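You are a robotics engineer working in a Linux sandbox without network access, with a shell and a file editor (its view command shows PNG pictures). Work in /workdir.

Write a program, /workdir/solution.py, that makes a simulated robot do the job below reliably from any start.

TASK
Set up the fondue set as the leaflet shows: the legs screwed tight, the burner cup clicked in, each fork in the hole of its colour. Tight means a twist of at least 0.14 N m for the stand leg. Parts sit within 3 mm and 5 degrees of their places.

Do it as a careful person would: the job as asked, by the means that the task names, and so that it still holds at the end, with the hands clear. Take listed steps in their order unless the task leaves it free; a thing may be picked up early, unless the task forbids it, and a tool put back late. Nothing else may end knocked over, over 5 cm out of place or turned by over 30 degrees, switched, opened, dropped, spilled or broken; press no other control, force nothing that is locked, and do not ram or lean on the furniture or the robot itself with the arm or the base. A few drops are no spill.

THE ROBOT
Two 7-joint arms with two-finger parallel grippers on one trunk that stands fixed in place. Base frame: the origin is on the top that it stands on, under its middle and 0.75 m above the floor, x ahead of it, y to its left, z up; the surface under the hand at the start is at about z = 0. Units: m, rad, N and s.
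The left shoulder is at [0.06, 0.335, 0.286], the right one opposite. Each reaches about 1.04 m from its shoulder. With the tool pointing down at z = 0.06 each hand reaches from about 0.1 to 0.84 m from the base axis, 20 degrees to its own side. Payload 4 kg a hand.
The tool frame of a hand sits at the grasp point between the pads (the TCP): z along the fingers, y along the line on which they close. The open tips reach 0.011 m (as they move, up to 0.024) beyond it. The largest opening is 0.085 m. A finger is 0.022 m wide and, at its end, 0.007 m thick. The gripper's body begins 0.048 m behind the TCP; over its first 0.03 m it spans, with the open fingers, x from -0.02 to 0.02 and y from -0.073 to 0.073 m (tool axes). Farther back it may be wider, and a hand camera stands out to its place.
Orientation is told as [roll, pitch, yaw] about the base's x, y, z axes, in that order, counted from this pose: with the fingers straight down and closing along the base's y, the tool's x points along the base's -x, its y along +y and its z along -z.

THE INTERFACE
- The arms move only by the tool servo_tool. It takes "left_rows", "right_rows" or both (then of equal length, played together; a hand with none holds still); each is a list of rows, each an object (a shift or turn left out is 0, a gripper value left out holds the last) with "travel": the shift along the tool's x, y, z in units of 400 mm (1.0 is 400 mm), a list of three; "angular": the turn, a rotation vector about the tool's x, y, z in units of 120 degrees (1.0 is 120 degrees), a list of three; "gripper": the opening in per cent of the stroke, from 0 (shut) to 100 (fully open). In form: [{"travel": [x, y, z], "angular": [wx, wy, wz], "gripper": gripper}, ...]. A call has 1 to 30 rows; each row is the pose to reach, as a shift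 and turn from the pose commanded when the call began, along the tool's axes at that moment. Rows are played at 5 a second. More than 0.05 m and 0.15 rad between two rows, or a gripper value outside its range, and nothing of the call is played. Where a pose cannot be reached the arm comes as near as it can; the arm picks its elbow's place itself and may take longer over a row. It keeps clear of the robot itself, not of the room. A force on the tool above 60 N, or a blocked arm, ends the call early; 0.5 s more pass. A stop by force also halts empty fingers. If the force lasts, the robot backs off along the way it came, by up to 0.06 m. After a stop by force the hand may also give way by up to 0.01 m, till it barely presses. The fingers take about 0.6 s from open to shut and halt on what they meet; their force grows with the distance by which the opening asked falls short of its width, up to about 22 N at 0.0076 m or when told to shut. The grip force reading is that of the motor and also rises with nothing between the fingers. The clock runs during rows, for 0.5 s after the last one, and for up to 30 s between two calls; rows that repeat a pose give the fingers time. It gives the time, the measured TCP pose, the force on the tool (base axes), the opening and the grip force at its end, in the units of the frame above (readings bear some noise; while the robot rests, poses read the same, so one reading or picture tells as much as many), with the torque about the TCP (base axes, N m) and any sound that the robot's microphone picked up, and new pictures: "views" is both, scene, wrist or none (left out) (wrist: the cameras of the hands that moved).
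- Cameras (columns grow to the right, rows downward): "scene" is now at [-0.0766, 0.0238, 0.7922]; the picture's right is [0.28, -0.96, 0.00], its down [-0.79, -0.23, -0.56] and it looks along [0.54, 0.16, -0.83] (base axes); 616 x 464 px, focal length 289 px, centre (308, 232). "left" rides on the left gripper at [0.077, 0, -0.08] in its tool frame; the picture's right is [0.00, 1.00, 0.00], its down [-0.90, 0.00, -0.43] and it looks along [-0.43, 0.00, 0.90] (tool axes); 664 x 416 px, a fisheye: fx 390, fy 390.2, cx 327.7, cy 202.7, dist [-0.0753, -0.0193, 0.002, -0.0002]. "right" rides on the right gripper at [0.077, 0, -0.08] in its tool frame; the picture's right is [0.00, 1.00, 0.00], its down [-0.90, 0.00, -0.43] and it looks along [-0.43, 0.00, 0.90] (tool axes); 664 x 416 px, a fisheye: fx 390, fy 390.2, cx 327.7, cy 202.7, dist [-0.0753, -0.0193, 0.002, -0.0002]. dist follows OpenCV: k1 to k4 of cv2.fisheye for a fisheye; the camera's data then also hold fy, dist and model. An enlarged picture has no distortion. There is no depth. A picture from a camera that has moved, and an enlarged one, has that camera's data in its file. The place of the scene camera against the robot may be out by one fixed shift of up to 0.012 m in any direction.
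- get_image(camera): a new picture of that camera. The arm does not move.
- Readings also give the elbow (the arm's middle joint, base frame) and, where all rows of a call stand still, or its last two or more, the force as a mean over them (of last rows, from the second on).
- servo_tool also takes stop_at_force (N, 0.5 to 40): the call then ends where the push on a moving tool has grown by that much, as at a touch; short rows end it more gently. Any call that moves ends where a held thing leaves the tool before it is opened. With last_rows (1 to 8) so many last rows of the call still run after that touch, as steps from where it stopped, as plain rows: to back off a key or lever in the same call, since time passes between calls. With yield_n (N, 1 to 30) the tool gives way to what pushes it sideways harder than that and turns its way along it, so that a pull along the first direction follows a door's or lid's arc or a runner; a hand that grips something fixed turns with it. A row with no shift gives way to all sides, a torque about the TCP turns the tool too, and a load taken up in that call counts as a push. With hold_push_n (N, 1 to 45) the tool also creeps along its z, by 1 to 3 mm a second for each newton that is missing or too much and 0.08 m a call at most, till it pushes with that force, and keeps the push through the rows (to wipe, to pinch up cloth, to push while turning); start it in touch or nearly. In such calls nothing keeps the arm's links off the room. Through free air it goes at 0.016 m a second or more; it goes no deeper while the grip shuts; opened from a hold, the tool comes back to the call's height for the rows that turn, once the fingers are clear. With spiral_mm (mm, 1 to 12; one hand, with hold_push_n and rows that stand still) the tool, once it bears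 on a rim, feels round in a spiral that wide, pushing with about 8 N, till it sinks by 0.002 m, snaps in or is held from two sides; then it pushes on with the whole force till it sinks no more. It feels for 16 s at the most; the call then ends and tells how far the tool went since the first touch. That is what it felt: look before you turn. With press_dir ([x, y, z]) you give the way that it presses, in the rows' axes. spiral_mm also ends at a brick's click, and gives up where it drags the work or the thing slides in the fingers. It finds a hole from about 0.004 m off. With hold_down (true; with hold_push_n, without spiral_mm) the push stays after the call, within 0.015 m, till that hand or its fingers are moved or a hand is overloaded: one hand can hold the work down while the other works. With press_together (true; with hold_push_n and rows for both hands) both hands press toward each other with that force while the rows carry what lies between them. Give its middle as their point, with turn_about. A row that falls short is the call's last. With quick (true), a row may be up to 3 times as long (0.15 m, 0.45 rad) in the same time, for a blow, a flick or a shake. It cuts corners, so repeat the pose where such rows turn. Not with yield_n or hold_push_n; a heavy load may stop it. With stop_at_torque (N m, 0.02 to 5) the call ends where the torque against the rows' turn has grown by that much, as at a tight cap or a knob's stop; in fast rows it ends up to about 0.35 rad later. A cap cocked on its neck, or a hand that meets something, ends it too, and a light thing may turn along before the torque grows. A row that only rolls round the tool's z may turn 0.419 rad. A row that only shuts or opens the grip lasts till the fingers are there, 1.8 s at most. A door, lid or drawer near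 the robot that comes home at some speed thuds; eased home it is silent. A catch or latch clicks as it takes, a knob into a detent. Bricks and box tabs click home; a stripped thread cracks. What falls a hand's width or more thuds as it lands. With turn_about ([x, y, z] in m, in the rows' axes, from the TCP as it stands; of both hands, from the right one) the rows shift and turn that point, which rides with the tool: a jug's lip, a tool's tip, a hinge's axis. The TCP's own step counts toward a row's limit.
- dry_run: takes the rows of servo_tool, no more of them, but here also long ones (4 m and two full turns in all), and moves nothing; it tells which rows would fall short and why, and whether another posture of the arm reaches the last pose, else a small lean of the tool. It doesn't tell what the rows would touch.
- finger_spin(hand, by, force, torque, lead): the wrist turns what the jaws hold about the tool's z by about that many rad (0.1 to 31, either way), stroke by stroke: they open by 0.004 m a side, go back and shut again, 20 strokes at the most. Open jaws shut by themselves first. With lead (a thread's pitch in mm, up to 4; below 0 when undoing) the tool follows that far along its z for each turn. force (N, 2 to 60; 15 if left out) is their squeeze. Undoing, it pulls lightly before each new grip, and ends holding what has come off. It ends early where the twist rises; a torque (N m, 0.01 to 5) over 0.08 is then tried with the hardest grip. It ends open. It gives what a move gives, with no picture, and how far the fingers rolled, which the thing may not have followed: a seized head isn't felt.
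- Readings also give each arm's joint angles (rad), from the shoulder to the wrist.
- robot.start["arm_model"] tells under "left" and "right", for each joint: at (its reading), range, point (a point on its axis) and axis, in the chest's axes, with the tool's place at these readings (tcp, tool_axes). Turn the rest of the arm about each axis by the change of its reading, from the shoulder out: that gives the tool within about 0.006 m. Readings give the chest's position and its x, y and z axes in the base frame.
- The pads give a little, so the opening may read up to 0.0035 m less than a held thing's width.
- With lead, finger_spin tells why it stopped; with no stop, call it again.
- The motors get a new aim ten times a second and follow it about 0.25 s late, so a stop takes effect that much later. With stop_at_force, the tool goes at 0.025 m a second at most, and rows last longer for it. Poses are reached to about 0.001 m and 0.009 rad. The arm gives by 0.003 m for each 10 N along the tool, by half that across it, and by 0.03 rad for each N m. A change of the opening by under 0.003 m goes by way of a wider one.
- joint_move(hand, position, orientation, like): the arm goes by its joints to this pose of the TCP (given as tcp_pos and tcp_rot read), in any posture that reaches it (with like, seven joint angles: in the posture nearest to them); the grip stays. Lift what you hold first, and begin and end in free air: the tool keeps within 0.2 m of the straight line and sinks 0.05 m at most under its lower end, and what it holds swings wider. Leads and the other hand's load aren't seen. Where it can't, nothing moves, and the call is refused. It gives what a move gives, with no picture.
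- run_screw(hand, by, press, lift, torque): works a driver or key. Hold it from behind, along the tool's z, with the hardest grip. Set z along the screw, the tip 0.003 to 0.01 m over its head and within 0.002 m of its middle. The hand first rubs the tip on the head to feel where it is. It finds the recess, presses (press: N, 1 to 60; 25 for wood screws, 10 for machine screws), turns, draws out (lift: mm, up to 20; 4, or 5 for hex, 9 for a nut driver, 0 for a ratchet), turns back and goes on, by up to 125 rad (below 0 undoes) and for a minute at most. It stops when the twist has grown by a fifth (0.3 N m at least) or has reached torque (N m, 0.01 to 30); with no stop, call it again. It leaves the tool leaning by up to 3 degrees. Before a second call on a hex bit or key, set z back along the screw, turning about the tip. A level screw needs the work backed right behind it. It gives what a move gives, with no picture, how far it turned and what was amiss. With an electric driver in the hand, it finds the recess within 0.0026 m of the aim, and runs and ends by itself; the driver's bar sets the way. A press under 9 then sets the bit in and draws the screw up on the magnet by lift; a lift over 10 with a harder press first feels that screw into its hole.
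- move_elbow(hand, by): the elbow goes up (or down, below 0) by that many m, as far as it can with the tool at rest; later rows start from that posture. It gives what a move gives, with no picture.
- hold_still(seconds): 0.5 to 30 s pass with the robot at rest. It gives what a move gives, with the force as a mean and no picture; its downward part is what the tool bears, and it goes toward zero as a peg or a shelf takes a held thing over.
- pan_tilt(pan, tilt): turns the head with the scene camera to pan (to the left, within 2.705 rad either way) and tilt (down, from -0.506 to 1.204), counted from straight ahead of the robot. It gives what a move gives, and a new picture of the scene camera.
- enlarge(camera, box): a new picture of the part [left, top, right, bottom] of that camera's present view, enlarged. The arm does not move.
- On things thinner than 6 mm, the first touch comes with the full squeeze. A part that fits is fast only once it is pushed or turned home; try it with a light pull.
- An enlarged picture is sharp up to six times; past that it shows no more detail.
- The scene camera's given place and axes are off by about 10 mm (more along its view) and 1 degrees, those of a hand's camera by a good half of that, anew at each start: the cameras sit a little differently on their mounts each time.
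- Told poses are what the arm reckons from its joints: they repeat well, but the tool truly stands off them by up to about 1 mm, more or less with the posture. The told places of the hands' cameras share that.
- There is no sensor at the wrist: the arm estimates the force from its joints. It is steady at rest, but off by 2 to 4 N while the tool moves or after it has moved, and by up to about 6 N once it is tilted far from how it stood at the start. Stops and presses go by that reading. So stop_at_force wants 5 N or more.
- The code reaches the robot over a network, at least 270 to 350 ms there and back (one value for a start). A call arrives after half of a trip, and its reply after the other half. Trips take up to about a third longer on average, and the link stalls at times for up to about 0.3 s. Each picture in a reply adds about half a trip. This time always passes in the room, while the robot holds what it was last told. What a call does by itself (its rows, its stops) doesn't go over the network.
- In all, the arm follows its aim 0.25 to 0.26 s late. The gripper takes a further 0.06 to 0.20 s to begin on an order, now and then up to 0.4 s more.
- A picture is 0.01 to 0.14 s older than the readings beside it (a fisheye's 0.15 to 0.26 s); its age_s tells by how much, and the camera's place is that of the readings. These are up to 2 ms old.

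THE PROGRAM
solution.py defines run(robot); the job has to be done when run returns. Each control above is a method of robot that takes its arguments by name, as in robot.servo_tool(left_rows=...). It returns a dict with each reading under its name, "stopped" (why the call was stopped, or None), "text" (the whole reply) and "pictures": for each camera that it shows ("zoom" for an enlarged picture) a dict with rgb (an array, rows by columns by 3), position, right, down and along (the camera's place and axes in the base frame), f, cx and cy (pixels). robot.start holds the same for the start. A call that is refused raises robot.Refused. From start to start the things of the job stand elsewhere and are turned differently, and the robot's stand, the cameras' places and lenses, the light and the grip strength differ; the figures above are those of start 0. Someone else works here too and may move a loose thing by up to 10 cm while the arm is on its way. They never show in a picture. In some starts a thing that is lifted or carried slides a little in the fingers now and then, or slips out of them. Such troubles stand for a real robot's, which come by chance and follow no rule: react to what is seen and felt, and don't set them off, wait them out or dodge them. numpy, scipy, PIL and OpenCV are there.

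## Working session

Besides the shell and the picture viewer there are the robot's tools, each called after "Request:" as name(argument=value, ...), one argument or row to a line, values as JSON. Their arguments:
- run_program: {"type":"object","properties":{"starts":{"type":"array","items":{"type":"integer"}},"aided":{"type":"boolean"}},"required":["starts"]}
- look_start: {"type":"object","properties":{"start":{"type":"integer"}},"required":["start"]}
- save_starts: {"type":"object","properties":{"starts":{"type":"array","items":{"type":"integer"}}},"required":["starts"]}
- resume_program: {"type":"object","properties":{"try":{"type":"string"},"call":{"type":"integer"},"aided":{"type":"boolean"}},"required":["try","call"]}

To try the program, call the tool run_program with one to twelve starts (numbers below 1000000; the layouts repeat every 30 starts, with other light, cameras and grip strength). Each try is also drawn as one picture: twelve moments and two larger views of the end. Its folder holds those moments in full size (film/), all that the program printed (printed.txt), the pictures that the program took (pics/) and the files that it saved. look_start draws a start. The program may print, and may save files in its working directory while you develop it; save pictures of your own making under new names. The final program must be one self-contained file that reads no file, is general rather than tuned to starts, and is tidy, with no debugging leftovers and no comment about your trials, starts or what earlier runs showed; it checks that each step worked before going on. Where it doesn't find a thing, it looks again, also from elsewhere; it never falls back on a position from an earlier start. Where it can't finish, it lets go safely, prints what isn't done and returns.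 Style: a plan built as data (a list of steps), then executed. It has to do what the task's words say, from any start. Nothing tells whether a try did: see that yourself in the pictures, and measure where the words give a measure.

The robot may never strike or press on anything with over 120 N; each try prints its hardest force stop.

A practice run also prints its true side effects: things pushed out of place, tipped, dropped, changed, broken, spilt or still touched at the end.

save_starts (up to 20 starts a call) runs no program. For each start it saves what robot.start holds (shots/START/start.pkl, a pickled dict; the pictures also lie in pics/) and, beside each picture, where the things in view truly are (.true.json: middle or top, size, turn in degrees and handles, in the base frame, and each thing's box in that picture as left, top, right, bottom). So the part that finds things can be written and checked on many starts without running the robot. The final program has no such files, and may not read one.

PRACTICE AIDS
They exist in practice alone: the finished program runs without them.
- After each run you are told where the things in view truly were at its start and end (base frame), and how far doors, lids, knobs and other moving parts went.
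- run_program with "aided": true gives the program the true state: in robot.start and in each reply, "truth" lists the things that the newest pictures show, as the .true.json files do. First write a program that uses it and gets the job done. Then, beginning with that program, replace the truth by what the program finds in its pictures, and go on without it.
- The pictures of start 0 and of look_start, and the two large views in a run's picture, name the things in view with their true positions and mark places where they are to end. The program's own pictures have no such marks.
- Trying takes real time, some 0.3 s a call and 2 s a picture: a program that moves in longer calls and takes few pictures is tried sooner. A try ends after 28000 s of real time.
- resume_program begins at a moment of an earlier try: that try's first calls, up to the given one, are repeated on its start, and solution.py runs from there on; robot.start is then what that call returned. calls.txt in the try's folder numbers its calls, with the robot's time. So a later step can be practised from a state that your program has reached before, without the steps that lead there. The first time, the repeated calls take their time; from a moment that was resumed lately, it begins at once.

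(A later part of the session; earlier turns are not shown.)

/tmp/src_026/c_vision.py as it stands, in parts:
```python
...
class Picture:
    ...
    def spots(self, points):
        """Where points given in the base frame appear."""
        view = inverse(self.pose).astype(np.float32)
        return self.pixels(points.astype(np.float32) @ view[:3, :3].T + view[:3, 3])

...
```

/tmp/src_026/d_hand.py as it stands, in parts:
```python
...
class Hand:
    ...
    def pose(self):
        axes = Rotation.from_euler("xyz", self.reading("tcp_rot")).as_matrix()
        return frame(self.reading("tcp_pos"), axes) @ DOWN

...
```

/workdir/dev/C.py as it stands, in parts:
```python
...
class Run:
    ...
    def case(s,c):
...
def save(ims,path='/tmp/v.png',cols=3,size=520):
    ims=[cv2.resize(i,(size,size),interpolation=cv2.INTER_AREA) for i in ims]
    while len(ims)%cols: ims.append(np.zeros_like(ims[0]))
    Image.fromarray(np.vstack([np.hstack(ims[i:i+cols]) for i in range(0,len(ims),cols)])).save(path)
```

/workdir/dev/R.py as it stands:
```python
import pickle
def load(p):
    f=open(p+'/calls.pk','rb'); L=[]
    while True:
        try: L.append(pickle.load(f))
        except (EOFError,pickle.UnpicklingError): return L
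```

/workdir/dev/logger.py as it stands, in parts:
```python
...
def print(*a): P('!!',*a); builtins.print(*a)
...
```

Request:
run_program(
  starts=[121,122,124,125,127,128,129,130,138,140,142,146],
)

```text
start 121: the program ran to its end; ended at 1253 s after 481 calls; force stops 0; side effects: none; picture: runs/026_start121/film.png
truly, at the start (base frame, m): red fondue fork middle [0.381, -0.188, 0.022], turned -89.0 degrees; yellow fondue fork middle [0.379, -0.092, 0.022], turned -89.0 degrees; green fondue fork middle [0.381, -0.252, 0.022], turned -89.0 degrees; blue fondue fork middle [0.38, -0.156, 0.022], turned -89.0 degrees; white fondue fork middle [0.38, -0.124, 0.022], turned -89.0 degrees; purple fondue fork middle [0.381, -0.22, 0.022], turned -89.0 degrees; fuel tin middle [0.237, -0.04, 0.019], turned 94.0 degrees; burner damper middle [0.286, -0.346, 0.009], turned 148.0 degrees; pot ring middle [0.319, 0.36, 0.008], turned -80.0 degrees; fondue pot middle [0.566, 0.473, 0.031], turned 100.0 degrees; dip crock middle [0.178, 0.536, 0.029], turned -73.0 degrees; fondue lid middle [0.427, -0.39, 0.019], turned 99.0 degrees; stand leg middle [0.201, 0.288, 0.047], turned 63.0 degrees; stand leg middle [0.216, -0.206, 0.047], turned 9.0 degrees; stand leg middle [0.107, 0.056, 0.047], turned 38.0 degrees; burner cup middle [0.235, 0.049, 0.012], turned -11.0 degrees
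truly, at the end (base frame, m): red fondue fork middle [0.381, -0.188, 0.022], turned -89.0 degrees; yellow fondue fork middle [0.379, -0.092, 0.022], turned -89.0 degrees; green fondue fork middle [0.381, -0.252, 0.022], turned -89.0 degrees; blue fondue fork middle [0.38, -0.156, 0.022], turned -89.0 degrees; white fondue fork middle [0.38, -0.124, 0.022], turned -89.0 degrees; purple fondue fork middle [0.381, -0.22, 0.022], turned -89.0 degrees; fuel tin middle [0.395, 0.141, 0.041], turned 154.0 degrees; burner damper middle [0.396, 0.141, 0.062], turned -106.0 degrees; pot ring middle [0.413, 0.141, 0.106], turned -90.0 degrees; fondue pot middle [0.383, 0.171, 0.136], turned 110.0 degrees; dip crock middle [0.324, 0.557, 0.05], turned -70.0 degrees; fondue lid middle [0.427, -0.39, 0.019], turned 99.0 degrees; stand leg middle [0.47, 0.14, 0.065], turned 62.0 degrees; stand leg middle [0.357, 0.206, 0.065], turned 24.0 degrees; stand leg middle [0.357, 0.076, 0.065], turned 25.0 degrees; burner cup middle [0.395, 0.141, 0.03], turned -71.0 degrees
Setback (put the crock into the pot): the left arm was stopped: stopped (left hand): the held thing left the tool; the commanded pose is now the measured one.
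Stopped: the crock was not found. Not done: put the crock into the pot; put the lid on; put the red fork into its hole; put the yellow fork into its hole; put the green fork into its hole; put the blue fork into its hole; put the white fork into its hole; put the purple fork into its hole; look the set over; clear the hands away.

start 122: the program ran to its end; ended at 1572 s after 696 calls; force stops 0; side effects: none; picture: runs/026_start122/film.png
truly, at the start (base frame, m): red fondue fork middle [0.41, -0.386, 0.022], turned -89.0 degrees; yellow fondue fork middle [0.408, -0.29, 0.022], turned -89.0 degrees; green fondue fork middle [0.412, -0.45, 0.022], turned -89.0 degrees; blue fondue fork middle [0.409, -0.354, 0.022], turned -89.0 degrees; white fondue fork middle [0.409, -0.322, 0.022], turned -89.0 degrees; purple fondue fork middle [0.411, -0.418, 0.022], turned -89.0 degrees; fuel tin middle [0.174, -0.214, 0.019], turned -132.0 degrees; burner damper middle [0.191, -0.537, 0.009], turned -96.0 degrees; pot ring middle [0.191, 0.178, 0.008], turned -171.0 degrees; fondue pot middle [0.427, 0.192, 0.031], turned 80.0 degrees; dip crock middle [0.251, 0.388, 0.029], turned -79.0 degrees; fondue lid middle [0.425, -0.579, 0.019], turned 22.0 degrees; stand leg middle [0.182, -0.109, 0.047], turned -84.0 degrees; stand leg middle [0.251, -0.341, 0.047], turned -34.0 degrees; stand leg middle [0.16, -0.051, 0.047], turned 67.0 degrees; burner cup middle [0.208, -0.415, 0.012], turned 34.0 degrees
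truly, at the end (base frame, m): red fondue fork middle [0.316, -0.215, 0.115], turned 44.0 degrees; yellow fondue fork middle [0.347, -0.215, 0.115], turned 27.0 degrees; green fondue fork middle [0.378, -0.215, 0.115], turned 30.0 degrees; blue fondue fork middle [0.409, -0.214, 0.115], turned 29.0 degrees; white fondue fork middle [0.441, -0.215, 0.115], turned 29.0 degrees; purple fondue fork middle [0.472, -0.216, 0.115], turned 15.0 degrees; fuel tin middle [0.395, -0.06, 0.041], turned -117.0 degrees; burner damper middle [0.394, -0.06, 0.062], turned -81.0 degrees; pot ring middle [0.386, -0.075, 0.106], turned 150.0 degrees; fondue pot middle [0.384, -0.03, 0.136], turned 110.0 degrees; dip crock middle [0.396, -0.06, 0.149], turned -171.0 degrees; fondue lid middle [0.394, -0.06, 0.191], turned 97.0 degrees; stand leg middle [0.357, -0.124, 0.065], turned -55.0 degrees; stand leg middle [0.357, 0.005, 0.065], turned -64.0 degrees; stand leg middle [0.469, -0.06, 0.065], turned 127.0 degrees; burner cup middle [0.394, -0.06, 0.03], turned 166.0 degrees
Setback (click the burner cup in): the left hand fell short by 0.009 m: stopped in row 9 (left hand): the held thing left the tool; the commanded pose is now the measured one.
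The fondue set is set up.

start 124: the program ran to its end; ended at 1076 s after 405 calls; force stops 0; side effects: none; picture: runs/026_start124/film.png
truly, at the start (base frame, m): red fondue fork middle [0.439, -0.429, 0.022], turned -89.0 degrees; yellow fondue fork middle [0.437, -0.333, 0.022], turned -89.0 degrees; green fondue fork middle [0.44, -0.493, 0.022], turned -89.0 degrees; blue fondue fork middle [0.438, -0.397, 0.022], turned -89.0 degrees; white fondue fork middle [0.437, -0.365, 0.022], turned -89.0 degrees; purple fondue fork middle [0.439, -0.461, 0.022], turned -89.0 degrees; fuel tin middle [0.181, -0.569, 0.019], turned 26.0 degrees; burner damper middle [0.255, -0.346, 0.009], turned 74.0 degrees; pot ring middle [0.142, 0.164, 0.008], turned 120.0 degrees; fondue pot middle [0.561, 0.298, 0.031], turned 122.0 degrees; dip crock middle [0.34, 0.37, 0.029], turned -44.0 degrees; fondue lid middle [0.432, -0.607, 0.019], turned -80.0 degrees; stand leg middle [0.255, -0.054, 0.047], turned 90.0 degrees; stand leg middle [0.128, -0.112, 0.047], turned -90.0 degrees; stand leg middle [0.343, 0.091, 0.047], turned -130.0 degrees; burner cup middle [0.236, -0.455, 0.012], turned -34.0 degrees
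truly, at the end (base frame, m): red fondue fork middle [0.439, -0.429, 0.022], turned -89.0 degrees; yellow fondue fork middle [0.437, -0.333, 0.022], turned -89.0 degrees; green fondue fork middle [0.44, -0.493, 0.022], turned -89.0 degrees; blue fondue fork middle [0.438, -0.397, 0.022], turned -89.0 degrees; white fondue fork middle [0.437, -0.365, 0.022], turned -89.0 degrees; purple fondue fork middle [0.439, -0.461, 0.022], turned -89.0 degrees; fuel tin middle [0.393, -0.06, 0.041], turned 25.0 degrees; burner damper middle [0.365, -0.105, 0.041], turned 124.0 degrees; pot ring middle [0.142, 0.164, 0.008], turned 120.0 degrees; fondue pot middle [0.561, 0.298, 0.031], turned 122.0 degrees; dip crock middle [0.34, 0.37, 0.029], turned -44.0 degrees; fondue lid middle [0.432, -0.607, 0.019], turned -80.0 degrees; stand leg middle [0.356, -0.124, 0.065], turned 105.0 degrees; stand leg middle [0.356, 0.005, 0.065], turned -32.0 degrees; stand leg middle [0.469, -0.06, 0.065], turned -160.0 degrees; burner cup middle [0.394, -0.06, 0.03], turned -19.0 degrees
Setback (put the damper on the tin): the left arm was stopped: stopped (left hand): the held thing left the tool; the commanded pose is now the measured one.
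Stopped: the damper was not found. Not done: put the damper on the tin; put the pot ring on the legs; put the pot on the ring; put the crock into the pot; put the lid on; put the red fork into its hole; put the yellow fork into its hole; put the green fork into its hole; put the blue fork into its hole; put the white fork into its hole; put the purple fork into its hole; look the set over; clear the hands away.

start 125: the program ran to its end; ended at 1572 s after 682 calls; force stops 0; side effects: none; picture: runs/026_start125/film.png
truly, at the start (base frame, m): red fondue fork middle [0.411, -0.373, 0.022], turned -101.0 degrees; yellow fondue fork middle [0.43, -0.278, 0.022], turned -101.0 degrees; green fondue fork middle [0.399, -0.435, 0.022], turned -101.0 degrees; blue fondue fork middle [0.417, -0.341, 0.022], turned -101.0 degrees; white fondue fork middle [0.423, -0.31, 0.022], turned -101.0 degrees; purple fondue fork middle [0.405, -0.404, 0.022], turned -101.0 degrees; fuel tin middle [0.198, -0.321, 0.019], turned 105.0 degrees; burner damper middle [0.28, -0.271, 0.009], turned 81.0 degrees; pot ring middle [0.312, 0.23, 0.008], turned 1.0 degrees; fondue pot middle [0.47, 0.246, 0.031], turned 88.0 degrees; dip crock middle [0.303, 0.404, 0.029], turned -1.0 degrees; fondue lid middle [0.436, -0.559, 0.019], turned -100.0 degrees; stand leg middle [0.073, -0.058, 0.047], turned 29.0 degrees; stand leg middle [0.135, 0.038, 0.047], turned 142.0 degrees; stand leg middle [0.126, -0.099, 0.047], turned 151.0 degrees; burner cup middle [0.048, -0.228, 0.012], turned -32.0 degrees
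truly, at the end (base frame, m): red fondue fork middle [0.316, -0.164, 0.115], turned 44.0 degrees; yellow fondue fork middle [0.348, -0.163, 0.115], turned 40.0 degrees; green fondue fork middle [0.378, -0.164, 0.115], turned 31.0 degrees; blue fondue fork middle [0.41, -0.163, 0.115], turned 28.0 degrees; white fondue fork middle [0.44, -0.163, 0.115], turned 31.0 degrees; purple fondue fork middle [0.471, -0.164, 0.115], turned 13.0 degrees; fuel tin middle [0.394, -0.009, 0.041], turned 114.0 degrees; burner damper middle [0.394, -0.009, 0.062], turned 125.0 degrees; pot ring middle [0.386, 0.008, 0.106], turned 30.0 degrees; fondue pot middle [0.383, 0.021, 0.136], turned 110.0 degrees; dip crock middle [0.395, -0.009, 0.149], turned -13.0 degrees; fondue lid middle [0.395, -0.008, 0.191], turned -55.0 degrees; stand leg middle [0.357, 0.056, 0.065], turned 74.0 degrees; stand leg middle [0.469, -0.009, 0.065], turned 141.0 degrees; stand leg middle [0.357, -0.073, 0.065], turned 166.0 degrees; burner cup middle [0.394, -0.009, 0.03], turned -3.0 degrees
The fondue set is set up.

start 127: the program ran to its end; ended at 1464 s after 655 calls; force stops 0; side effects: none; picture: runs/026_start127/film.png
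truly, at the start (base frame, m): red fondue fork middle [0.427, -0.391, 0.022], turned -90.0 degrees; yellow fondue fork middle [0.427, -0.295, 0.022], turned -90.0 degrees; green fondue fork middle [0.427, -0.455, 0.022], turned -90.0 degrees; blue fondue fork middle [0.427, -0.359, 0.022], turned -90.0 degrees; white fondue fork middle [0.427, -0.327, 0.022], turned -90.0 degrees; purple fondue fork middle [0.427, -0.423, 0.022], turned -90.0 degrees; fuel tin middle [0.216, -0.334, 0.019], turned -95.0 degrees; burner damper middle [0.237, -0.245, 0.009], turned 160.0 degrees; pot ring middle [0.107, 0.143, 0.008], turned 170.0 degrees; fondue pot middle [0.415, 0.185, 0.031], turned 92.0 degrees; dip crock middle [0.22, 0.432, 0.029], turned 53.0 degrees; fondue lid middle [0.276, -0.548, 0.019], turned 99.0 degrees; stand leg middle [0.285, 0.084, 0.047], turned -176.0 degrees; stand leg middle [0.248, -0.069, 0.047], turned 144.0 degrees; stand leg middle [0.161, 0.006, 0.047], turned 65.0 degrees; burner cup middle [0.157, -0.147, 0.012], turned 18.0 degrees
truly, at the end (base frame, m): red fondue fork middle [0.315, -0.216, 0.115], turned 46.0 degrees; yellow fondue fork middle [0.348, -0.215, 0.115], turned 29.0 degrees; green fondue fork middle [0.378, -0.214, 0.115], turned 29.0 degrees; blue fondue fork middle [0.41, -0.215, 0.115], turned 30.0 degrees; white fondue fork middle [0.439, -0.215, 0.115], turned 27.0 degrees; purple fondue fork middle [0.471, -0.215, 0.115], turned 16.0 degrees; fuel tin middle [0.394, -0.06, 0.041], turned -95.0 degrees; burner damper middle [0.394, -0.06, 0.062], turned 174.0 degrees; pot ring middle [0.385, -0.075, 0.106], turned 150.0 degrees; fondue pot middle [0.383, -0.029, 0.136], turned 110.0 degrees; dip crock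 middle [0.393, -0.06, 0.149], turned 53.0 degrees; fondue lid middle [0.393, -0.06, 0.191], turned -142.0 degrees; stand leg middle [0.469, -0.06, 0.065], turned 139.0 degrees; stand leg middle [0.356, -0.125, 0.065], turned 158.0 degrees; stand leg middle [0.356, 0.005, 0.065], turned 51.0 degrees; burner cup middle [0.394, -0.06, 0.03], turned 18.0 degrees
Setback (put the white fork into its hole): the right hand fell short by 0.025 m: stopped in row 8 (right hand): the held thing left the tool; the commanded pose is now the measured one.
The fondue set is set up.

start 128: the program ran to its end; ended at 1591 s after 704 calls; force stops 0; side effects: none; picture: runs/026_start128/film.png
truly, at the start (base frame, m): red fondue fork middle [0.366, -0.228, 0.022], turned -78.0 degrees; yellow fondue fork middle [0.346, -0.134, 0.022], turned -78.0 degrees; green fondue fork middle [0.378, -0.291, 0.022], turned -78.0 degrees; blue fondue fork middle [0.359, -0.197, 0.022], turned -78.0 degrees; white fondue fork middle [0.353, -0.166, 0.022], turned -78.0 degrees; purple fondue fork middle [0.372, -0.26, 0.022], turned -78.0 degrees; fuel tin middle [0.571, -0.327, 0.019], turned -68.0 degrees; burner damper middle [0.153, -0.05, 0.009], turned -142.0 degrees; pot ring middle [0.298, 0.37, 0.008], turned -90.0 degrees; fondue pot middle [0.478, 0.425, 0.031], turned 80.0 degrees; dip crock middle [0.145, 0.476, 0.029], turned 176.0 degrees; fondue lid middle [0.334, -0.42, 0.019], turned -76.0 degrees; stand leg middle [0.151, 0.295, 0.047], turned 138.0 degrees; stand leg middle [0.175, 0.116, 0.047], turned -73.0 degrees; stand leg middle [0.245, 0.036, 0.047], turned -5.0 degrees; burner cup middle [0.168, -0.259, 0.012], turned -169.0 degrees
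truly, at the end (base frame, m): red fondue fork middle [0.316, -0.016, 0.115], turned 29.0 degrees; yellow fondue fork middle [0.347, -0.018, 0.115], turned 43.0 degrees; green fondue fork middle [0.378, -0.017, 0.115], turned 23.0 degrees; blue fondue fork middle [0.409, -0.018, 0.115], turned 31.0 degrees; white fondue fork middle [0.44, -0.017, 0.115], turned 30.0 degrees; purple fondue fork middle [0.471, -0.017, 0.115], turned 15.0 degrees; fuel tin middle [0.395, 0.138, 0.041], turned 35.0 degrees; burner damper middle [0.395, 0.138, 0.062], turned -110.0 degrees; pot ring middle [0.413, 0.138, 0.106], turned -90.0 degrees; fondue pot middle [0.383, 0.168, 0.136], turned 110.0 degrees; dip crock middle [0.395, 0.138, 0.149], turned 176.0 degrees; fondue lid middle [0.395, 0.139, 0.191], turned 58.0 degrees; stand leg middle [0.357, 0.203, 0.065], turned 107.0 degrees; stand leg middle [0.47, 0.138, 0.065], turned -59.0 degrees; stand leg middle [0.357, 0.073, 0.065], turned -5.0 degrees; burner cup middle [0.395, 0.138, 0.03], turned 179.0 degrees
The fondue set is set up.

start 129: the program ran to its end; ended at 1502 s after 694 calls; force stops 0; side effects: none; picture: runs/026_start129/film.png
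truly, at the start (base frame, m): red fondue fork middle [0.399, -0.29, 0.022], turned -85.0 degrees; yellow fondue fork middle [0.391, -0.194, 0.022], turned -85.0 degrees; green fondue fork middle [0.404, -0.354, 0.022], turned -85.0 degrees; blue fondue fork middle [0.396, -0.258, 0.022], turned -85.0 degrees; white fondue fork middle [0.393, -0.226, 0.022], turned -85.0 degrees; purple fondue fork middle [0.402, -0.322, 0.022], turned -85.0 degrees; fuel tin middle [0.191, -0.343, 0.019], turned 125.0 degrees; burner damper middle [0.302, -0.439, 0.009], turned 11.0 degrees; pot ring middle [0.298, 0.264, 0.008], turned -89.0 degrees; fondue pot middle [0.455, 0.297, 0.031], turned 96.0 degrees; dip crock middle [0.251, 0.432, 0.029], turned 96.0 degrees; fondue lid middle [0.451, -0.471, 0.019], turned -10.0 degrees; stand leg middle [0.167, -0.006, 0.047], turned -6.0 degrees; stand leg middle [0.248, 0.031, 0.047], turned -8.0 degrees; stand leg middle [0.177, 0.096, 0.047], turned 33.0 degrees; burner cup middle [0.088, -0.146, 0.012], turned -102.0 degrees
truly, at the end (base frame, m): red fondue fork middle [0.317, -0.115, 0.115], turned 31.0 degrees; yellow fondue fork middle [0.348, -0.116, 0.115], turned 15.0 degrees; green fondue fork middle [0.38, -0.115, 0.115], turned 18.0 degrees; blue fondue fork middle [0.411, -0.116, 0.115], turned 32.0 degrees; white fondue fork middle [0.441, -0.116, 0.115], turned 10.0 degrees; purple fondue fork middle [0.472, -0.115, 0.115], turned 31.0 degrees; fuel tin middle [0.395, 0.04, 0.041], turned 95.0 degrees; burner damper middle [0.395, 0.04, 0.062], turned 26.0 degrees; pot ring middle [0.414, 0.04, 0.106], turned -90.0 degrees; fondue pot middle [0.384, 0.07, 0.136], turned 110.0 degrees; dip crock middle [0.395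, 0.04, 0.149], turned 81.0 degrees; fondue lid middle [0.395, 0.039, 0.191], turned 106.0 degrees; stand leg middle [0.358, 0.105, 0.065], turned 17.0 degrees; stand leg middle [0.358, -0.025, 0.065], turned -38.0 degrees; stand leg middle [0.47, 0.04, 0.065], turned 33.0 degrees; burner cup middle [0.395, 0.04, 0.03], turned -57.0 degrees
Setback (put the pot on the ring): the left hand fell short by 0.036 m: stopped in row 8 (left hand): the held thing left the tool; the commanded pose is now the measured one.
Setback (put the pot on the ring): the left hand fell short by 0.047 m: stopped in row 7 (left hand): the held thing left the tool; the commanded pose is now the measured one.
The fondue set is set up.

start 130: the program ran to its end; ended at 1420 s after 593 calls; force stops 0; side effects: none; picture: runs/026_start130/film.png
truly, at the start (base frame, m): red fondue fork middle [0.402, -0.491, 0.022], turned -90.0 degrees; yellow fondue fork middle [0.401, -0.395, 0.022], turned -90.0 degrees; green fondue fork middle [0.402, -0.555, 0.022], turned -90.0 degrees; blue fondue fork middle [0.401, -0.459, 0.022], turned -90.0 degrees; white fondue fork middle [0.401, -0.427, 0.022], turned -90.0 degrees; purple fondue fork middle [0.402, -0.523, 0.022], turned -90.0 degrees; fuel tin middle [0.152, -0.552, 0.019], turned 123.0 degrees; burner damper middle [0.619, -0.596, 0.009], turned 80.0 degrees; pot ring middle [0.152, 0.093, 0.008], turned 12.0 degrees; fondue pot middle [0.437, 0.113, 0.031], turned 91.0 degrees; dip crock middle [0.282, 0.304, 0.029], turned -92.0 degrees; fondue lid middle [0.29, -0.698, 0.019], turned -1.0 degrees; stand leg middle [0.225, -0.234, 0.047], turned 117.0 degrees; stand leg middle [0.165, -0.319, 0.047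], turned 39.0 degrees; stand leg middle [0.231, -0.299, 0.047], turned -16.0 degrees; burner cup middle [0.166, -0.394, 0.012], turned 156.0 degrees
truly, at the end (base frame, m): red fondue fork middle [0.316, -0.316, 0.115], turned 29.0 degrees; yellow fondue fork middle [0.347, -0.317, 0.115], turned 13.0 degrees; green fondue fork middle [0.41, -0.548, 0.022], turned -93.0 degrees; blue fondue fork middle [0.401, -0.459, 0.022], turned -90.0 degrees; white fondue fork middle [0.401, -0.427, 0.022], turned -90.0 degrees; purple fondue fork middle [0.402, -0.523, 0.022], turned -90.0 degrees; fuel tin middle [0.396, -0.162, 0.041], turned 168.0 degrees; burner damper middle [0.396, -0.161, 0.062], turned 139.0 degrees; pot ring middle [0.414, -0.163, 0.106], turned -91.0 degrees; fondue pot middle [0.386, -0.133, 0.136], turned 109.0 degrees; dip crock middle [0.397, -0.163, 0.149], turned -92.0 degrees; fondue lid middle [0.396, -0.162, 0.191], turned 162.0 degrees; stand leg middle [0.358, -0.227, 0.065], turned 132.0 degrees; stand leg middle [0.359, -0.097, 0.065], turned -64.0 degrees; stand leg middle [0.471, -0.163, 0.065], turned 28.0 degrees; burner cup middle [0.396, -0.162, 0.03], turned -99.0 degrees
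Setback (put on the third leg): the third leg is not seen in the fingers as it was taken.
Setback (put the green fork into its hole): the right hand fell short by 0.025 m: stopped in row 8 (right hand): the held thing left the tool; the commanded pose is now the measured one.
Setback (put the green fork into its hole): no way was found to take hold of the green fork.
Setback (put the green fork into its hole): no way was found to take hold of the green fork.
Setback (put the green fork into its hole): no way was found to take hold of the green fork.
Setback (put the green fork into its hole): no way was found to take hold of the green fork.
Setback (put the green fork into its hole): no way was found to take hold of the green fork.
Stopped: it failed too often. Not done: put the green fork into its hole; put the blue fork into its hole; put the white fork into its hole; put the purple fork into its hole; look the set over; clear the hands away.

start 138: the program ran to its end; ended at 1575 s after 638 calls; force stops 0; side effects: none; picture: runs/026_start138/film.png
truly, at the start (base frame, m): red fondue fork middle [0.398, -0.233, 0.022], turned -91.0 degrees; yellow fondue fork middle [0.4, -0.137, 0.022], turned -91.0 degrees; green fondue fork middle [0.397, -0.297, 0.022], turned -91.0 degrees; blue fondue fork middle [0.399, -0.201, 0.022], turned -91.0 degrees; white fondue fork middle [0.399, -0.169, 0.022], turned -91.0 degrees; purple fondue fork middle [0.398, -0.265, 0.022], turned -91.0 degrees; fuel tin middle [0.382, -0.443, 0.019], turned 166.0 degrees; burner damper middle [0.517, -0.384, 0.009], turned 135.0 degrees; pot ring middle [0.268, 0.351, 0.008], turned 130.0 degrees; fondue pot middle [0.484, 0.466, 0.031], turned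 6.0 degrees; dip crock middle [0.285, 0.55, 0.029], turned 95.0 degrees; fondue lid middle [0.193, -0.429, 0.019], turned 144.0 degrees; stand leg middle [0.246, -0.061, 0.047], turned 136.0 degrees; stand leg middle [0.204, 0.057, 0.047], turned 125.0 degrees; stand leg middle [0.188, -0.024, 0.047], turned 67.0 degrees; burner cup middle [0.226, -0.176, 0.012], turned -111.0 degrees
truly, at the end (base frame, m): red fondue fork middle [0.319, -0.065, 0.115], turned 44.0 degrees; yellow fondue fork middle [0.349, -0.066, 0.115], turned 25.0 degrees; green fondue fork middle [0.38, -0.065, 0.115], turned 30.0 degrees; blue fondue fork middle [0.411, -0.065, 0.115], turned 29.0 degrees; white fondue fork middle [0.443, -0.066, 0.115], turned 30.0 degrees; purple fondue fork middle [0.474, -0.065, 0.115], turned 17.0 degrees; fuel tin middle [0.396, 0.09, 0.041], turned -119.0 degrees; burner damper middle [0.396, 0.09, 0.062], turned -121.0 degrees; pot ring middle [0.388, 0.074, 0.106], turned 150.0 degrees; fondue pot middle [0.386, 0.12, 0.136], turned 110.0 degrees; dip crock middle [0.397, 0.089, 0.149], turned -54.0 degrees; fondue lid middle [0.396, 0.089, 0.191], turned 129.0 degrees; stand leg middle [0.359, 0.154, 0.065], turned -164.0 degrees; stand leg middle [0.359, 0.025, 0.065], turned 110.0 degrees; stand leg middle [0.471, 0.089, 0.065], turned 112.0 degrees; burner cup middle [0.396, 0.089, 0.03], turned -66.0 degrees
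The fondue set is set up.

start 140: the program ran to its end; ended at 1484 s after 659 calls; force stops 0; side effects: none; picture: runs/026_start140/film.png
truly, at the start (base frame, m): red fondue fork middle [0.331, -0.388, 0.022], turned -97.0 degrees; yellow fondue fork middle [0.343, -0.293, 0.022], turned -97.0 degrees; green fondue fork middle [0.323, -0.451, 0.022], turned -97.0 degrees; blue fondue fork middle [0.335, -0.356, 0.022], turned -97.0 degrees; white fondue fork middle [0.339, -0.325, 0.022], turned -97.0 degrees; purple fondue fork middle [0.327, -0.42, 0.022], turned -97.0 degrees; fuel tin middle [0.18, -0.36, 0.019], turned -123.0 degrees; burner damper middle [0.033, -0.2, 0.009], turned 69.0 degrees; pot ring middle [0.277, 0.25, 0.008], turned -81.0 degrees; fondue pot middle [0.489, 0.365, 0.031], turned 102.0 degrees; dip crock middle [0.222, 0.431, 0.029], turned -79.0 degrees; fondue lid middle [0.14, -0.486, 0.019], turned -11.0 degrees; stand leg middle [0.131, -0.101, 0.047], turned 117.0 degrees; stand leg middle [0.138, 0.193, 0.047], turned -120.0 degrees; stand leg middle [0.143, 0.296, 0.047], turned 34.0 degrees; burner cup middle [0.096, 0.04, 0.012], turned -92.0 degrees
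truly, at the end (base frame, m): red fondue fork middle [0.267, -0.165, 0.115], turned 40.0 degrees; yellow fondue fork middle [0.298, -0.164, 0.115], turned 45.0 degrees; green fondue fork middle [0.33, -0.164, 0.115], turned 29.0 degrees; blue fondue fork middle [0.36, -0.164, 0.115], turned 28.0 degrees; white fondue fork middle [0.392, -0.164, 0.115], turned 30.0 degrees; purple fondue fork middle [0.422, -0.164, 0.115], turned 16.0 degrees; fuel tin middle [0.345, -0.01, 0.041], turned -153.0 degrees; pot ring middle [0.364, -0.009, 0.106], turned -90.0 degrees; fondue pot middle [0.335, 0.021, 0.136], turned 110.0 degrees; dip crock middle [0.345, -0.01, 0.149], turned -79.0 degrees; fondue lid middle [0.345, -0.01, 0.191], turned -161.0 degrees; stand leg middle [0.308, -0.074, 0.065], turned 147.0 degrees; stand leg middle [0.42, -0.01, 0.065], turned -135.0 degrees; stand leg middle [0.308, 0.055, 0.065], turned 18.0 degrees; burner cup middle [0.345, -0.01, 0.03], turned -137.0 degrees
The fondue set is set up.

start 142: the program ran to its end; ended at 1485 s after 638 calls; force stops 0; side effects: none; picture: runs/026_start142/film.png
truly, at the start (base frame, m): red fondue fork middle [0.419, -0.18, 0.022], turned -91.0 degrees; yellow fondue fork middle [0.421, -0.084, 0.022], turned -91.0 degrees; green fondue fork middle [0.417, -0.244, 0.022], turned -91.0 degrees; blue fondue fork middle [0.419, -0.148, 0.022], turned -91.0 degrees; white fondue fork middle [0.42, -0.116, 0.022], turned -91.0 degrees; purple fondue fork middle [0.418, -0.212, 0.022], turned -91.0 degrees; fuel tin middle [0.234, -0.071, 0.019], turned -142.0 degrees; burner damper middle [0.185, -0.257, 0.009], turned -33.0 degrees; pot ring middle [0.297, 0.358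, 0.008], turned -60.0 degrees; fondue pot middle [0.474, 0.373, 0.031], turned 90.0 degrees; dip crock middle [0.299, 0.55, 0.029], turned 80.0 degrees; fondue lid middle [0.503, -0.368, 0.019], turned -31.0 degrees; stand leg middle [0.217, 0.198, 0.047], turned -49.0 degrees; stand leg middle [0.07, 0.09, 0.047], turned 154.0 degrees; stand leg middle [0.253, 0.127, 0.047], turned 177.0 degrees; burner cup middle [0.144, -0.148, 0.012], turned -126.0 degrees
truly, at the end (base frame, m): red fondue fork middle [0.318, -0.015, 0.115], turned 46.0 degrees; yellow fondue fork middle [0.349, -0.015, 0.115], turned 26.0 degrees; green fondue fork middle [0.379, -0.016, 0.115], turned 30.0 degrees; blue fondue fork middle [0.411, -0.017, 0.115], turned 29.0 degrees; white fondue fork middle [0.442, -0.015, 0.115], turned 14.0 degrees; purple fondue fork middle [0.474, -0.016, 0.115], turned 14.0 degrees; fuel tin middle [0.395, 0.14, 0.041], turned -82.0 degrees; burner damper middle [0.396, 0.139, 0.062], turned -18.0 degrees; pot ring middle [0.413, 0.14, 0.106], turned -90.0 degrees; fondue pot middle [0.385, 0.17, 0.136], turned 110.0 degrees; dip crock middle [0.396, 0.14, 0.149], turned 80.0 degrees; fondue lid middle [0.396, 0.139, 0.191], turned 45.0 degrees; stand leg middle [0.47, 0.139, 0.065], turned -48.0 degrees; stand leg middle [0.358, 0.204, 0.065], turned 154.0 degrees; stand leg middle [0.358, 0.074, 0.065], turned 162.0 degrees; burner cup middle [0.395, 0.139, 0.03], turned -81.0 degrees
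The fondue set is set up.

start 146: the program ran to its end; ended at 1478 s after 675 calls; force stops 0; side effects: none; picture: runs/026_start146/film.png
truly, at the start (base frame, m): red fondue fork middle [0.383, -0.276, 0.022], turned -91.0 degrees; yellow fondue fork middle [0.385, -0.18, 0.022], turned -91.0 degrees; green fondue fork middle [0.382, -0.34, 0.022], turned -91.0 degrees; blue fondue fork middle [0.384, -0.244, 0.022], turned -91.0 degrees; white fondue fork middle [0.384, -0.212, 0.022], turned -91.0 degrees; purple fondue fork middle [0.383, -0.308, 0.022], turned -91.0 degrees; fuel tin middle [0.094, -0.111, 0.019], turned 180.0 degrees; burner damper middle [0.192, -0.241, 0.009], turned -168.0 degrees; pot ring middle [0.2, 0.312, 0.008], turned 176.0 degrees; fondue pot middle [0.379, 0.341, 0.031], turned 98.0 degrees; fondue lid middle [0.335, -0.454, 0.019], turned 57.0 degrees; stand leg middle [0.12, 0.155, 0.047], turned 48.0 degrees; stand leg middle [0.182, -0.075, 0.047], turned -36.0 degrees; stand leg middle [0.246, -0.161, 0.047], turned -98.0 degrees; burner cup middle [0.101, -0.226, 0.012], turned 47.0 degrees; leaflet middle [0.576, 0.08, 0.133], turned -90.0 degrees
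truly, at the end (base frame, m): red fondue fork middle [0.267, -0.066, 0.115], turned 29.0 degrees; yellow fondue fork middle [0.298, -0.065, 0.115], turned 29.0 degrees; green fondue fork middle [0.329, -0.066, 0.115], turned 29.0 degrees; blue fondue fork middle [0.36, -0.066, 0.115], turned 31.0 degrees; white fondue fork middle [0.391, -0.065, 0.115], turned 14.0 degrees; purple fondue fork middle [0.422, -0.065, 0.115], turned 14.0 degrees; pot ring middle [0.336, 0.074, 0.106], turned 150.0 degrees; fondue pot middle [0.333, 0.12, 0.136], turned 110.0 degrees; dip crock middle [0.344, 0.09, 0.149], turned 134.0 degrees; fondue lid middle [0.345, 0.09, 0.191], turned -153.0 degrees; stand leg middle [0.307, 0.155, 0.065], turned 32.0 degrees; stand leg middle [0.307, 0.025, 0.065], turned -98.0 degrees; burner cup middle [0.345, 0.09, 0.03], turned 47.0 degrees
The fondue set is set up.
```

View /workdir/runs/026_start121/film.png

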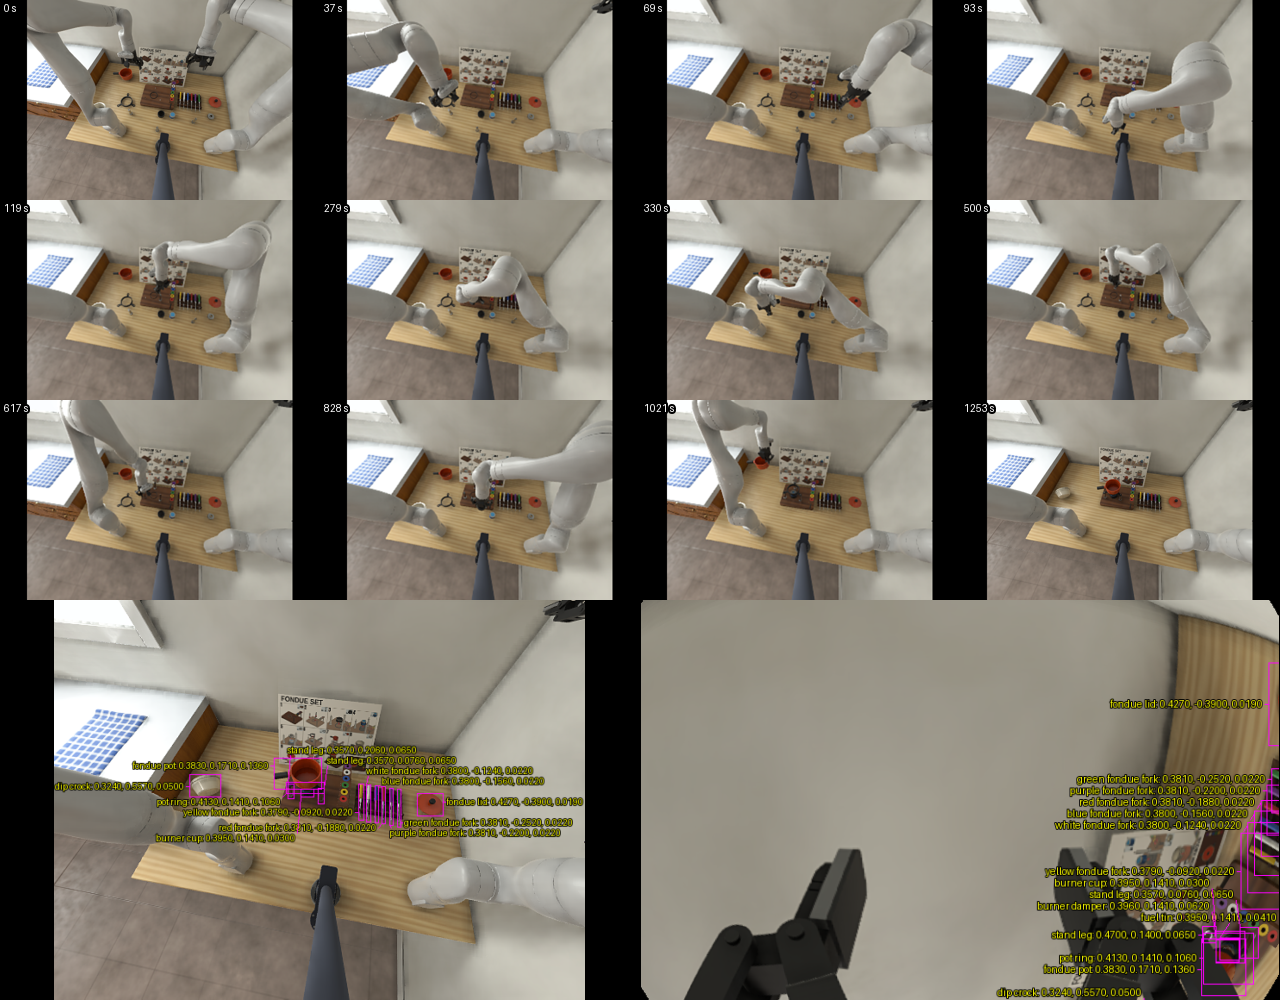

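```bash
cd /workdir/runs; awk '/== put the crock/,0' 026_start121/out.txt | cut -c1-200 | head -40; echo; awk '/== put the damper/,0' 026_start124/out.txt | cut -c1-200 | head -30; echo;  awk '/== put the green/,0' 026_start130/out.txt | cut -c1-200 | head -40; ls 026_start121 026_start121/film
```

```text
== put the crock into the pot #396 t 1040.4 cpu 37
   choose_carry #396 left cost 2.5 tilt 0.00 at [178.7 535.8   0.0] cpu 1.8 
   review #400 0.84   0.84/168
   pinpoint #402 True [0.1 0.2 0.0 0.0 0.0 0.0]  0.80/147
 # 411 joint_move 1069.1 heard: thud | stopped (left hand): the held thing left the tool
!! Setback (put the crock into the pot): the left arm was stopped: stopped (left hand): the held thing left the tool; the commanded pose is now the measured one.
   search #414 found [] 0.20/193 0.19/191 0.17/193 0.22/168
   search #416 found [] 0.19/164 0.24/164 0.18/164 0.18/164
   search #418 found [] 0.08/183 0.09/195 0.08/195 0.06/187
   search #420 found [] 0.24/201 0.26/201 0.17/200
   search #422 found [] 0.12/169 0.16/161 0.16/161 0.31/108
   search #424 found [] 0.24/159 0.22/195 0.34/122 0.08/145
   search #427 found [] 0.20/156 0.10/119 0.14/76
   search #429 found [] 0.21/76 0.16/81 0.05/157
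   search #433 found [] 0.08/121 0.32/88 0.07/117 0.11/120
   search #437 found [] 0.20/198 0.16/199 0.16/199 0.17/195
   search #439 found [] 0.24/193 0.15/197 0.19/188
   search #441 found [] 0.39/107 0.25/114
   search #443 found [] 0.25/207 0.18/208 0.24/207 0.22/203
   search #445 found [] 0.23/204 0.23/204 0.21/199 0.23/204
   search #447 found [] 0.37/87 0.12/106 0.10/105 0.18/131
   search #450 found [] 0.11/180 0.10/175 0.11/184 0.14/162
   search #454 found [] 0.06/187 0.07/173 0.08/158
   search #456 found [] 0.09/197 0.11/197 0.13/197
   search #459 found [] 0.13/164 0.10/164 0.18/164 0.10/164
   search #461 found [] 0.23/173 0.13/170 0.19/172 0.36/133
   search #464 found [] 0.25/81 0.18/149
   search #467 found [] 0.15/123 0.10/125 0.10/125 0.08/114
   search #469 found [] 0.13/113 0.16/116
   search #471 found [] 0.18/152 0.16/163
   search #475 found [] 0.07/145 0.30/69 0.09/120 0.27/73
   search #477 found [] 0.09/186 0.11/151 0.11/177 0.09/184
   search #479 found [] 0.23/84 0.14/168 0.14/69 0.10/134
!! Stopped: the crock was not found. Not done: put the crock into the pot; put the lid on; put the red fork into its hole; put the yellow fork into its hole; put the green fork into its hole; put the 

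== put the damper on the tin #315 t 873.3 cpu 28
   choose_carry #315 left cost 2.3 tilt 0.20 at [ 255.3 -345.7    0.0] cpu 1.5 
   review #320 0.90   0.90/79
   pinpoint #322 True [ 0.5 -0.3  0.0  0.0  0.0 -0.0]  0.99/71
 # 332 joint_move 907.5 heard: thud | stopped (left hand): the held thing left the tool
!! Setback (put the damper on the tin): the left arm was stopped: stopped (left hand): the held thing left the tool; the commanded pose is now the measured one.
   search #335 found [] 0.50/60 0.43/53
   search #338 found [] 0.47/36 0.35/40 0.25/52 0.23/52
   search #340 found [] 0.68/44 0.34/53 0.15/52 0.36/39
   search #343 found [] 0.16/32 0.31/49
   search #345 found [] 0.15/71 0.21/71
   search #347 found [] 0.45/51 0.21/47 0.10/70 0.34/62
   search #351 found [] 0.24/45 0.47/38 0.13/63 0.12/66
   search #353 found [] 0.19/43 0.32/25 0.19/73
   search #355 found [] 0.40/47 0.45/49 0.39/38 0.18/38
   search #357 found [] 0.37/41 0.33/40 0.51/59 0.41/39
   search #360 found [] 0.27/45 0.41/37 0.40/63 0.25/40
   search #362 found [] 0.21/43 0.27/66 0.30/37 0.34/41
   search #364 found [] 0.22/67 0.20/56 0.28/24 0.35/54
   search #366 found [] 0.54/46 0.33/42
   search #368 found [] 0.45/44 0.34/50
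   search #372 found [] 0.38/52 0.43/47 0.45/56 0.38/60
   search #374 found [] 0.29/51 0.27/49 0.33/39 0.24/71
   search #379 found [] 0.49/43 0.31/36 0.21/48 0.27/56
   search #381 found [] 0.45/56 0.25/60 0.19/36
   search #385 found [] 0.31/64 0.32/31
   search #387 found [] 0.40/60 0.35/49 0.30/33 0.32/34
   search #390 found [] 0.34/38
   search #394 found [] 0.04/69 0.29/70 0.14/70 0.15/53
   search #396 found [] 0.16/57 0.13/70 0.13/70 0.13/70

== put the green fork into its hole #564 t 1364.6 cpu 53
   choose_carry #564 right cost 4.3 tilt 0.38 at [ 313.4 -555.9   22.0] cpu 2.2 
   review #570 0.84   0.93/97 0.94/97 0.93/96 0.93/96
   pinpoint #572 True [ 0.5 -0.8  0.2 -0.5 -0.1  0.0]  0.92/96
 # 580 servo_tool 1394.3 stopped in row 8 (right hand): the held thing left the tool
!! Setback (put the green fork into its hole): the right hand fell short by 0.025 m: stopped in row 8 (right hand): the held thing left the tool; the commanded pose is now the measured one.
   search #584 found ['green fork'] 0.95/91 0.95/91 0.95/91 0.95/91
   choose_carry #584 NONE cpu 0.4 
   choose_carry #584 NONE cpu 0.5 
!! Setback (put the green fork into its hole): no way was found to take hold of the green fork.
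   track_board #586 [ 0.1  0.1  0.0  0.0 -0.0 -0.1] 0.94/267
   choose_carry #586 NONE cpu 0.4 
   choose_carry #586 NONE cpu 0.4 
!! Setback (put the green fork into its hole): no way was found to take hold of the green fork.
   track_board #588 [ 0.1 -0.1  0.2  0.0 -0.0 -0.0] 0.94/269
   choose_carry #588 NONE cpu 0.4 
   choose_carry #588 NONE cpu 0.4 
!! Setback (put the green fork into its hole): no way was found to take hold of the green fork.
   track_board #590 [-0.0 -0.1  0.1  0.0 -0.0  0.0] 0.93/269
   choose_carry #590 NONE cpu 0.5 
   choose_carry #590 NONE cpu 0.4 
!! Setback (put the green fork into its hole): no way was found to take hold of the green fork.
   track_board #592 [-0.2  0.1  0.1  0.0 -0.0 -0.0] 0.94/269
   choose_carry #592 NONE cpu 0.5 
   choose_carry #592 NONE cpu 0.4 
!! Setback (put the green fork into its hole): no way was found to take hold of the green fork.
!! Stopped: it failed too often. Not done: put the green fork into its hole; put the blue fork into its hole; put the white fork into its hole; put the purple fork into its hole; look the set over; cl
026_start121:
calls.pk
calls.txt
cases.pk
film
film.png
out.txt
pics
printed.txt
solution.py

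026_start121/film:
00_0s.png
01_37s.png
02_69s.png
03_93s.png
04_119s.png
05_279s.png
06_330s.png
07_500s.png
08_617s.png
09_828s.png
10_1021s.png
11_1253s.png
```

```bash
cd /workdir/dev; cat > t_drop.py <<'E'
from C import *
ims=[]
def around_pt(r,n,pt,size):
    c=[c for c in r.cases if c[1]==n and c[0]=='search'][0]; b,a,t=r.case(c); p=a[0]
    px=p.spots(np.array([pt]))[0].astype(int); half=int(size*p.focal/np.linalg.norm(p.pose[:3,3]-pt))
    im=np.pad(p.rgb,((999,999),(999,999),(0,0)))[px[1]+999-half:px[1]+999+half,px[0]+999-half:px[0]+999+half]
    print(r.name,n,p.rgb.shape,p.focal,px,half,p.pose[:3,3]); return im if im.size else np.zeros((9,9,3),np.uint8)
for name,ns,pt,size in [('026_start121',(414,416,420),(.324,.557,.05),.12),('026_start124',(335,338,340),(.365,-.105,.041),.08),('026_start130',(584,),(.41,-.548,.022),.13)]:
    r=Run(name)
    for n in ns: ims.append(around_pt(r,n,pt,size))
save(ims,size=450)
E
python3 t_drop.py
```

```text
026_start121 414 (664, 664, 3) 339.7 [397 377] 122 [0.22 0.53 0.36]
026_start121 416 (664, 664, 3) 339.7 [274 288] 129 [0.34 0.53 0.36]
026_start121 420 (664, 664, 3) 339.7 [179 454] 107 [0.53 0.52 0.36]
026_start124 335 (664, 664, 3) 347.8 [351 373] 82 [ 0.43 -0.16  0.37]
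026_start124 338 (664, 664, 3) 323.6 [296 392] 79 [ 0.42 -0.03  0.35]
026_start124 340 (664, 664, 3) 323.6 [291 389] 79 [ 0.42 -0.04  0.35]
026_start130 584 (664, 664, 3) 334.1 [312 395] 122 [ 0.52 -0.55  0.36]
```

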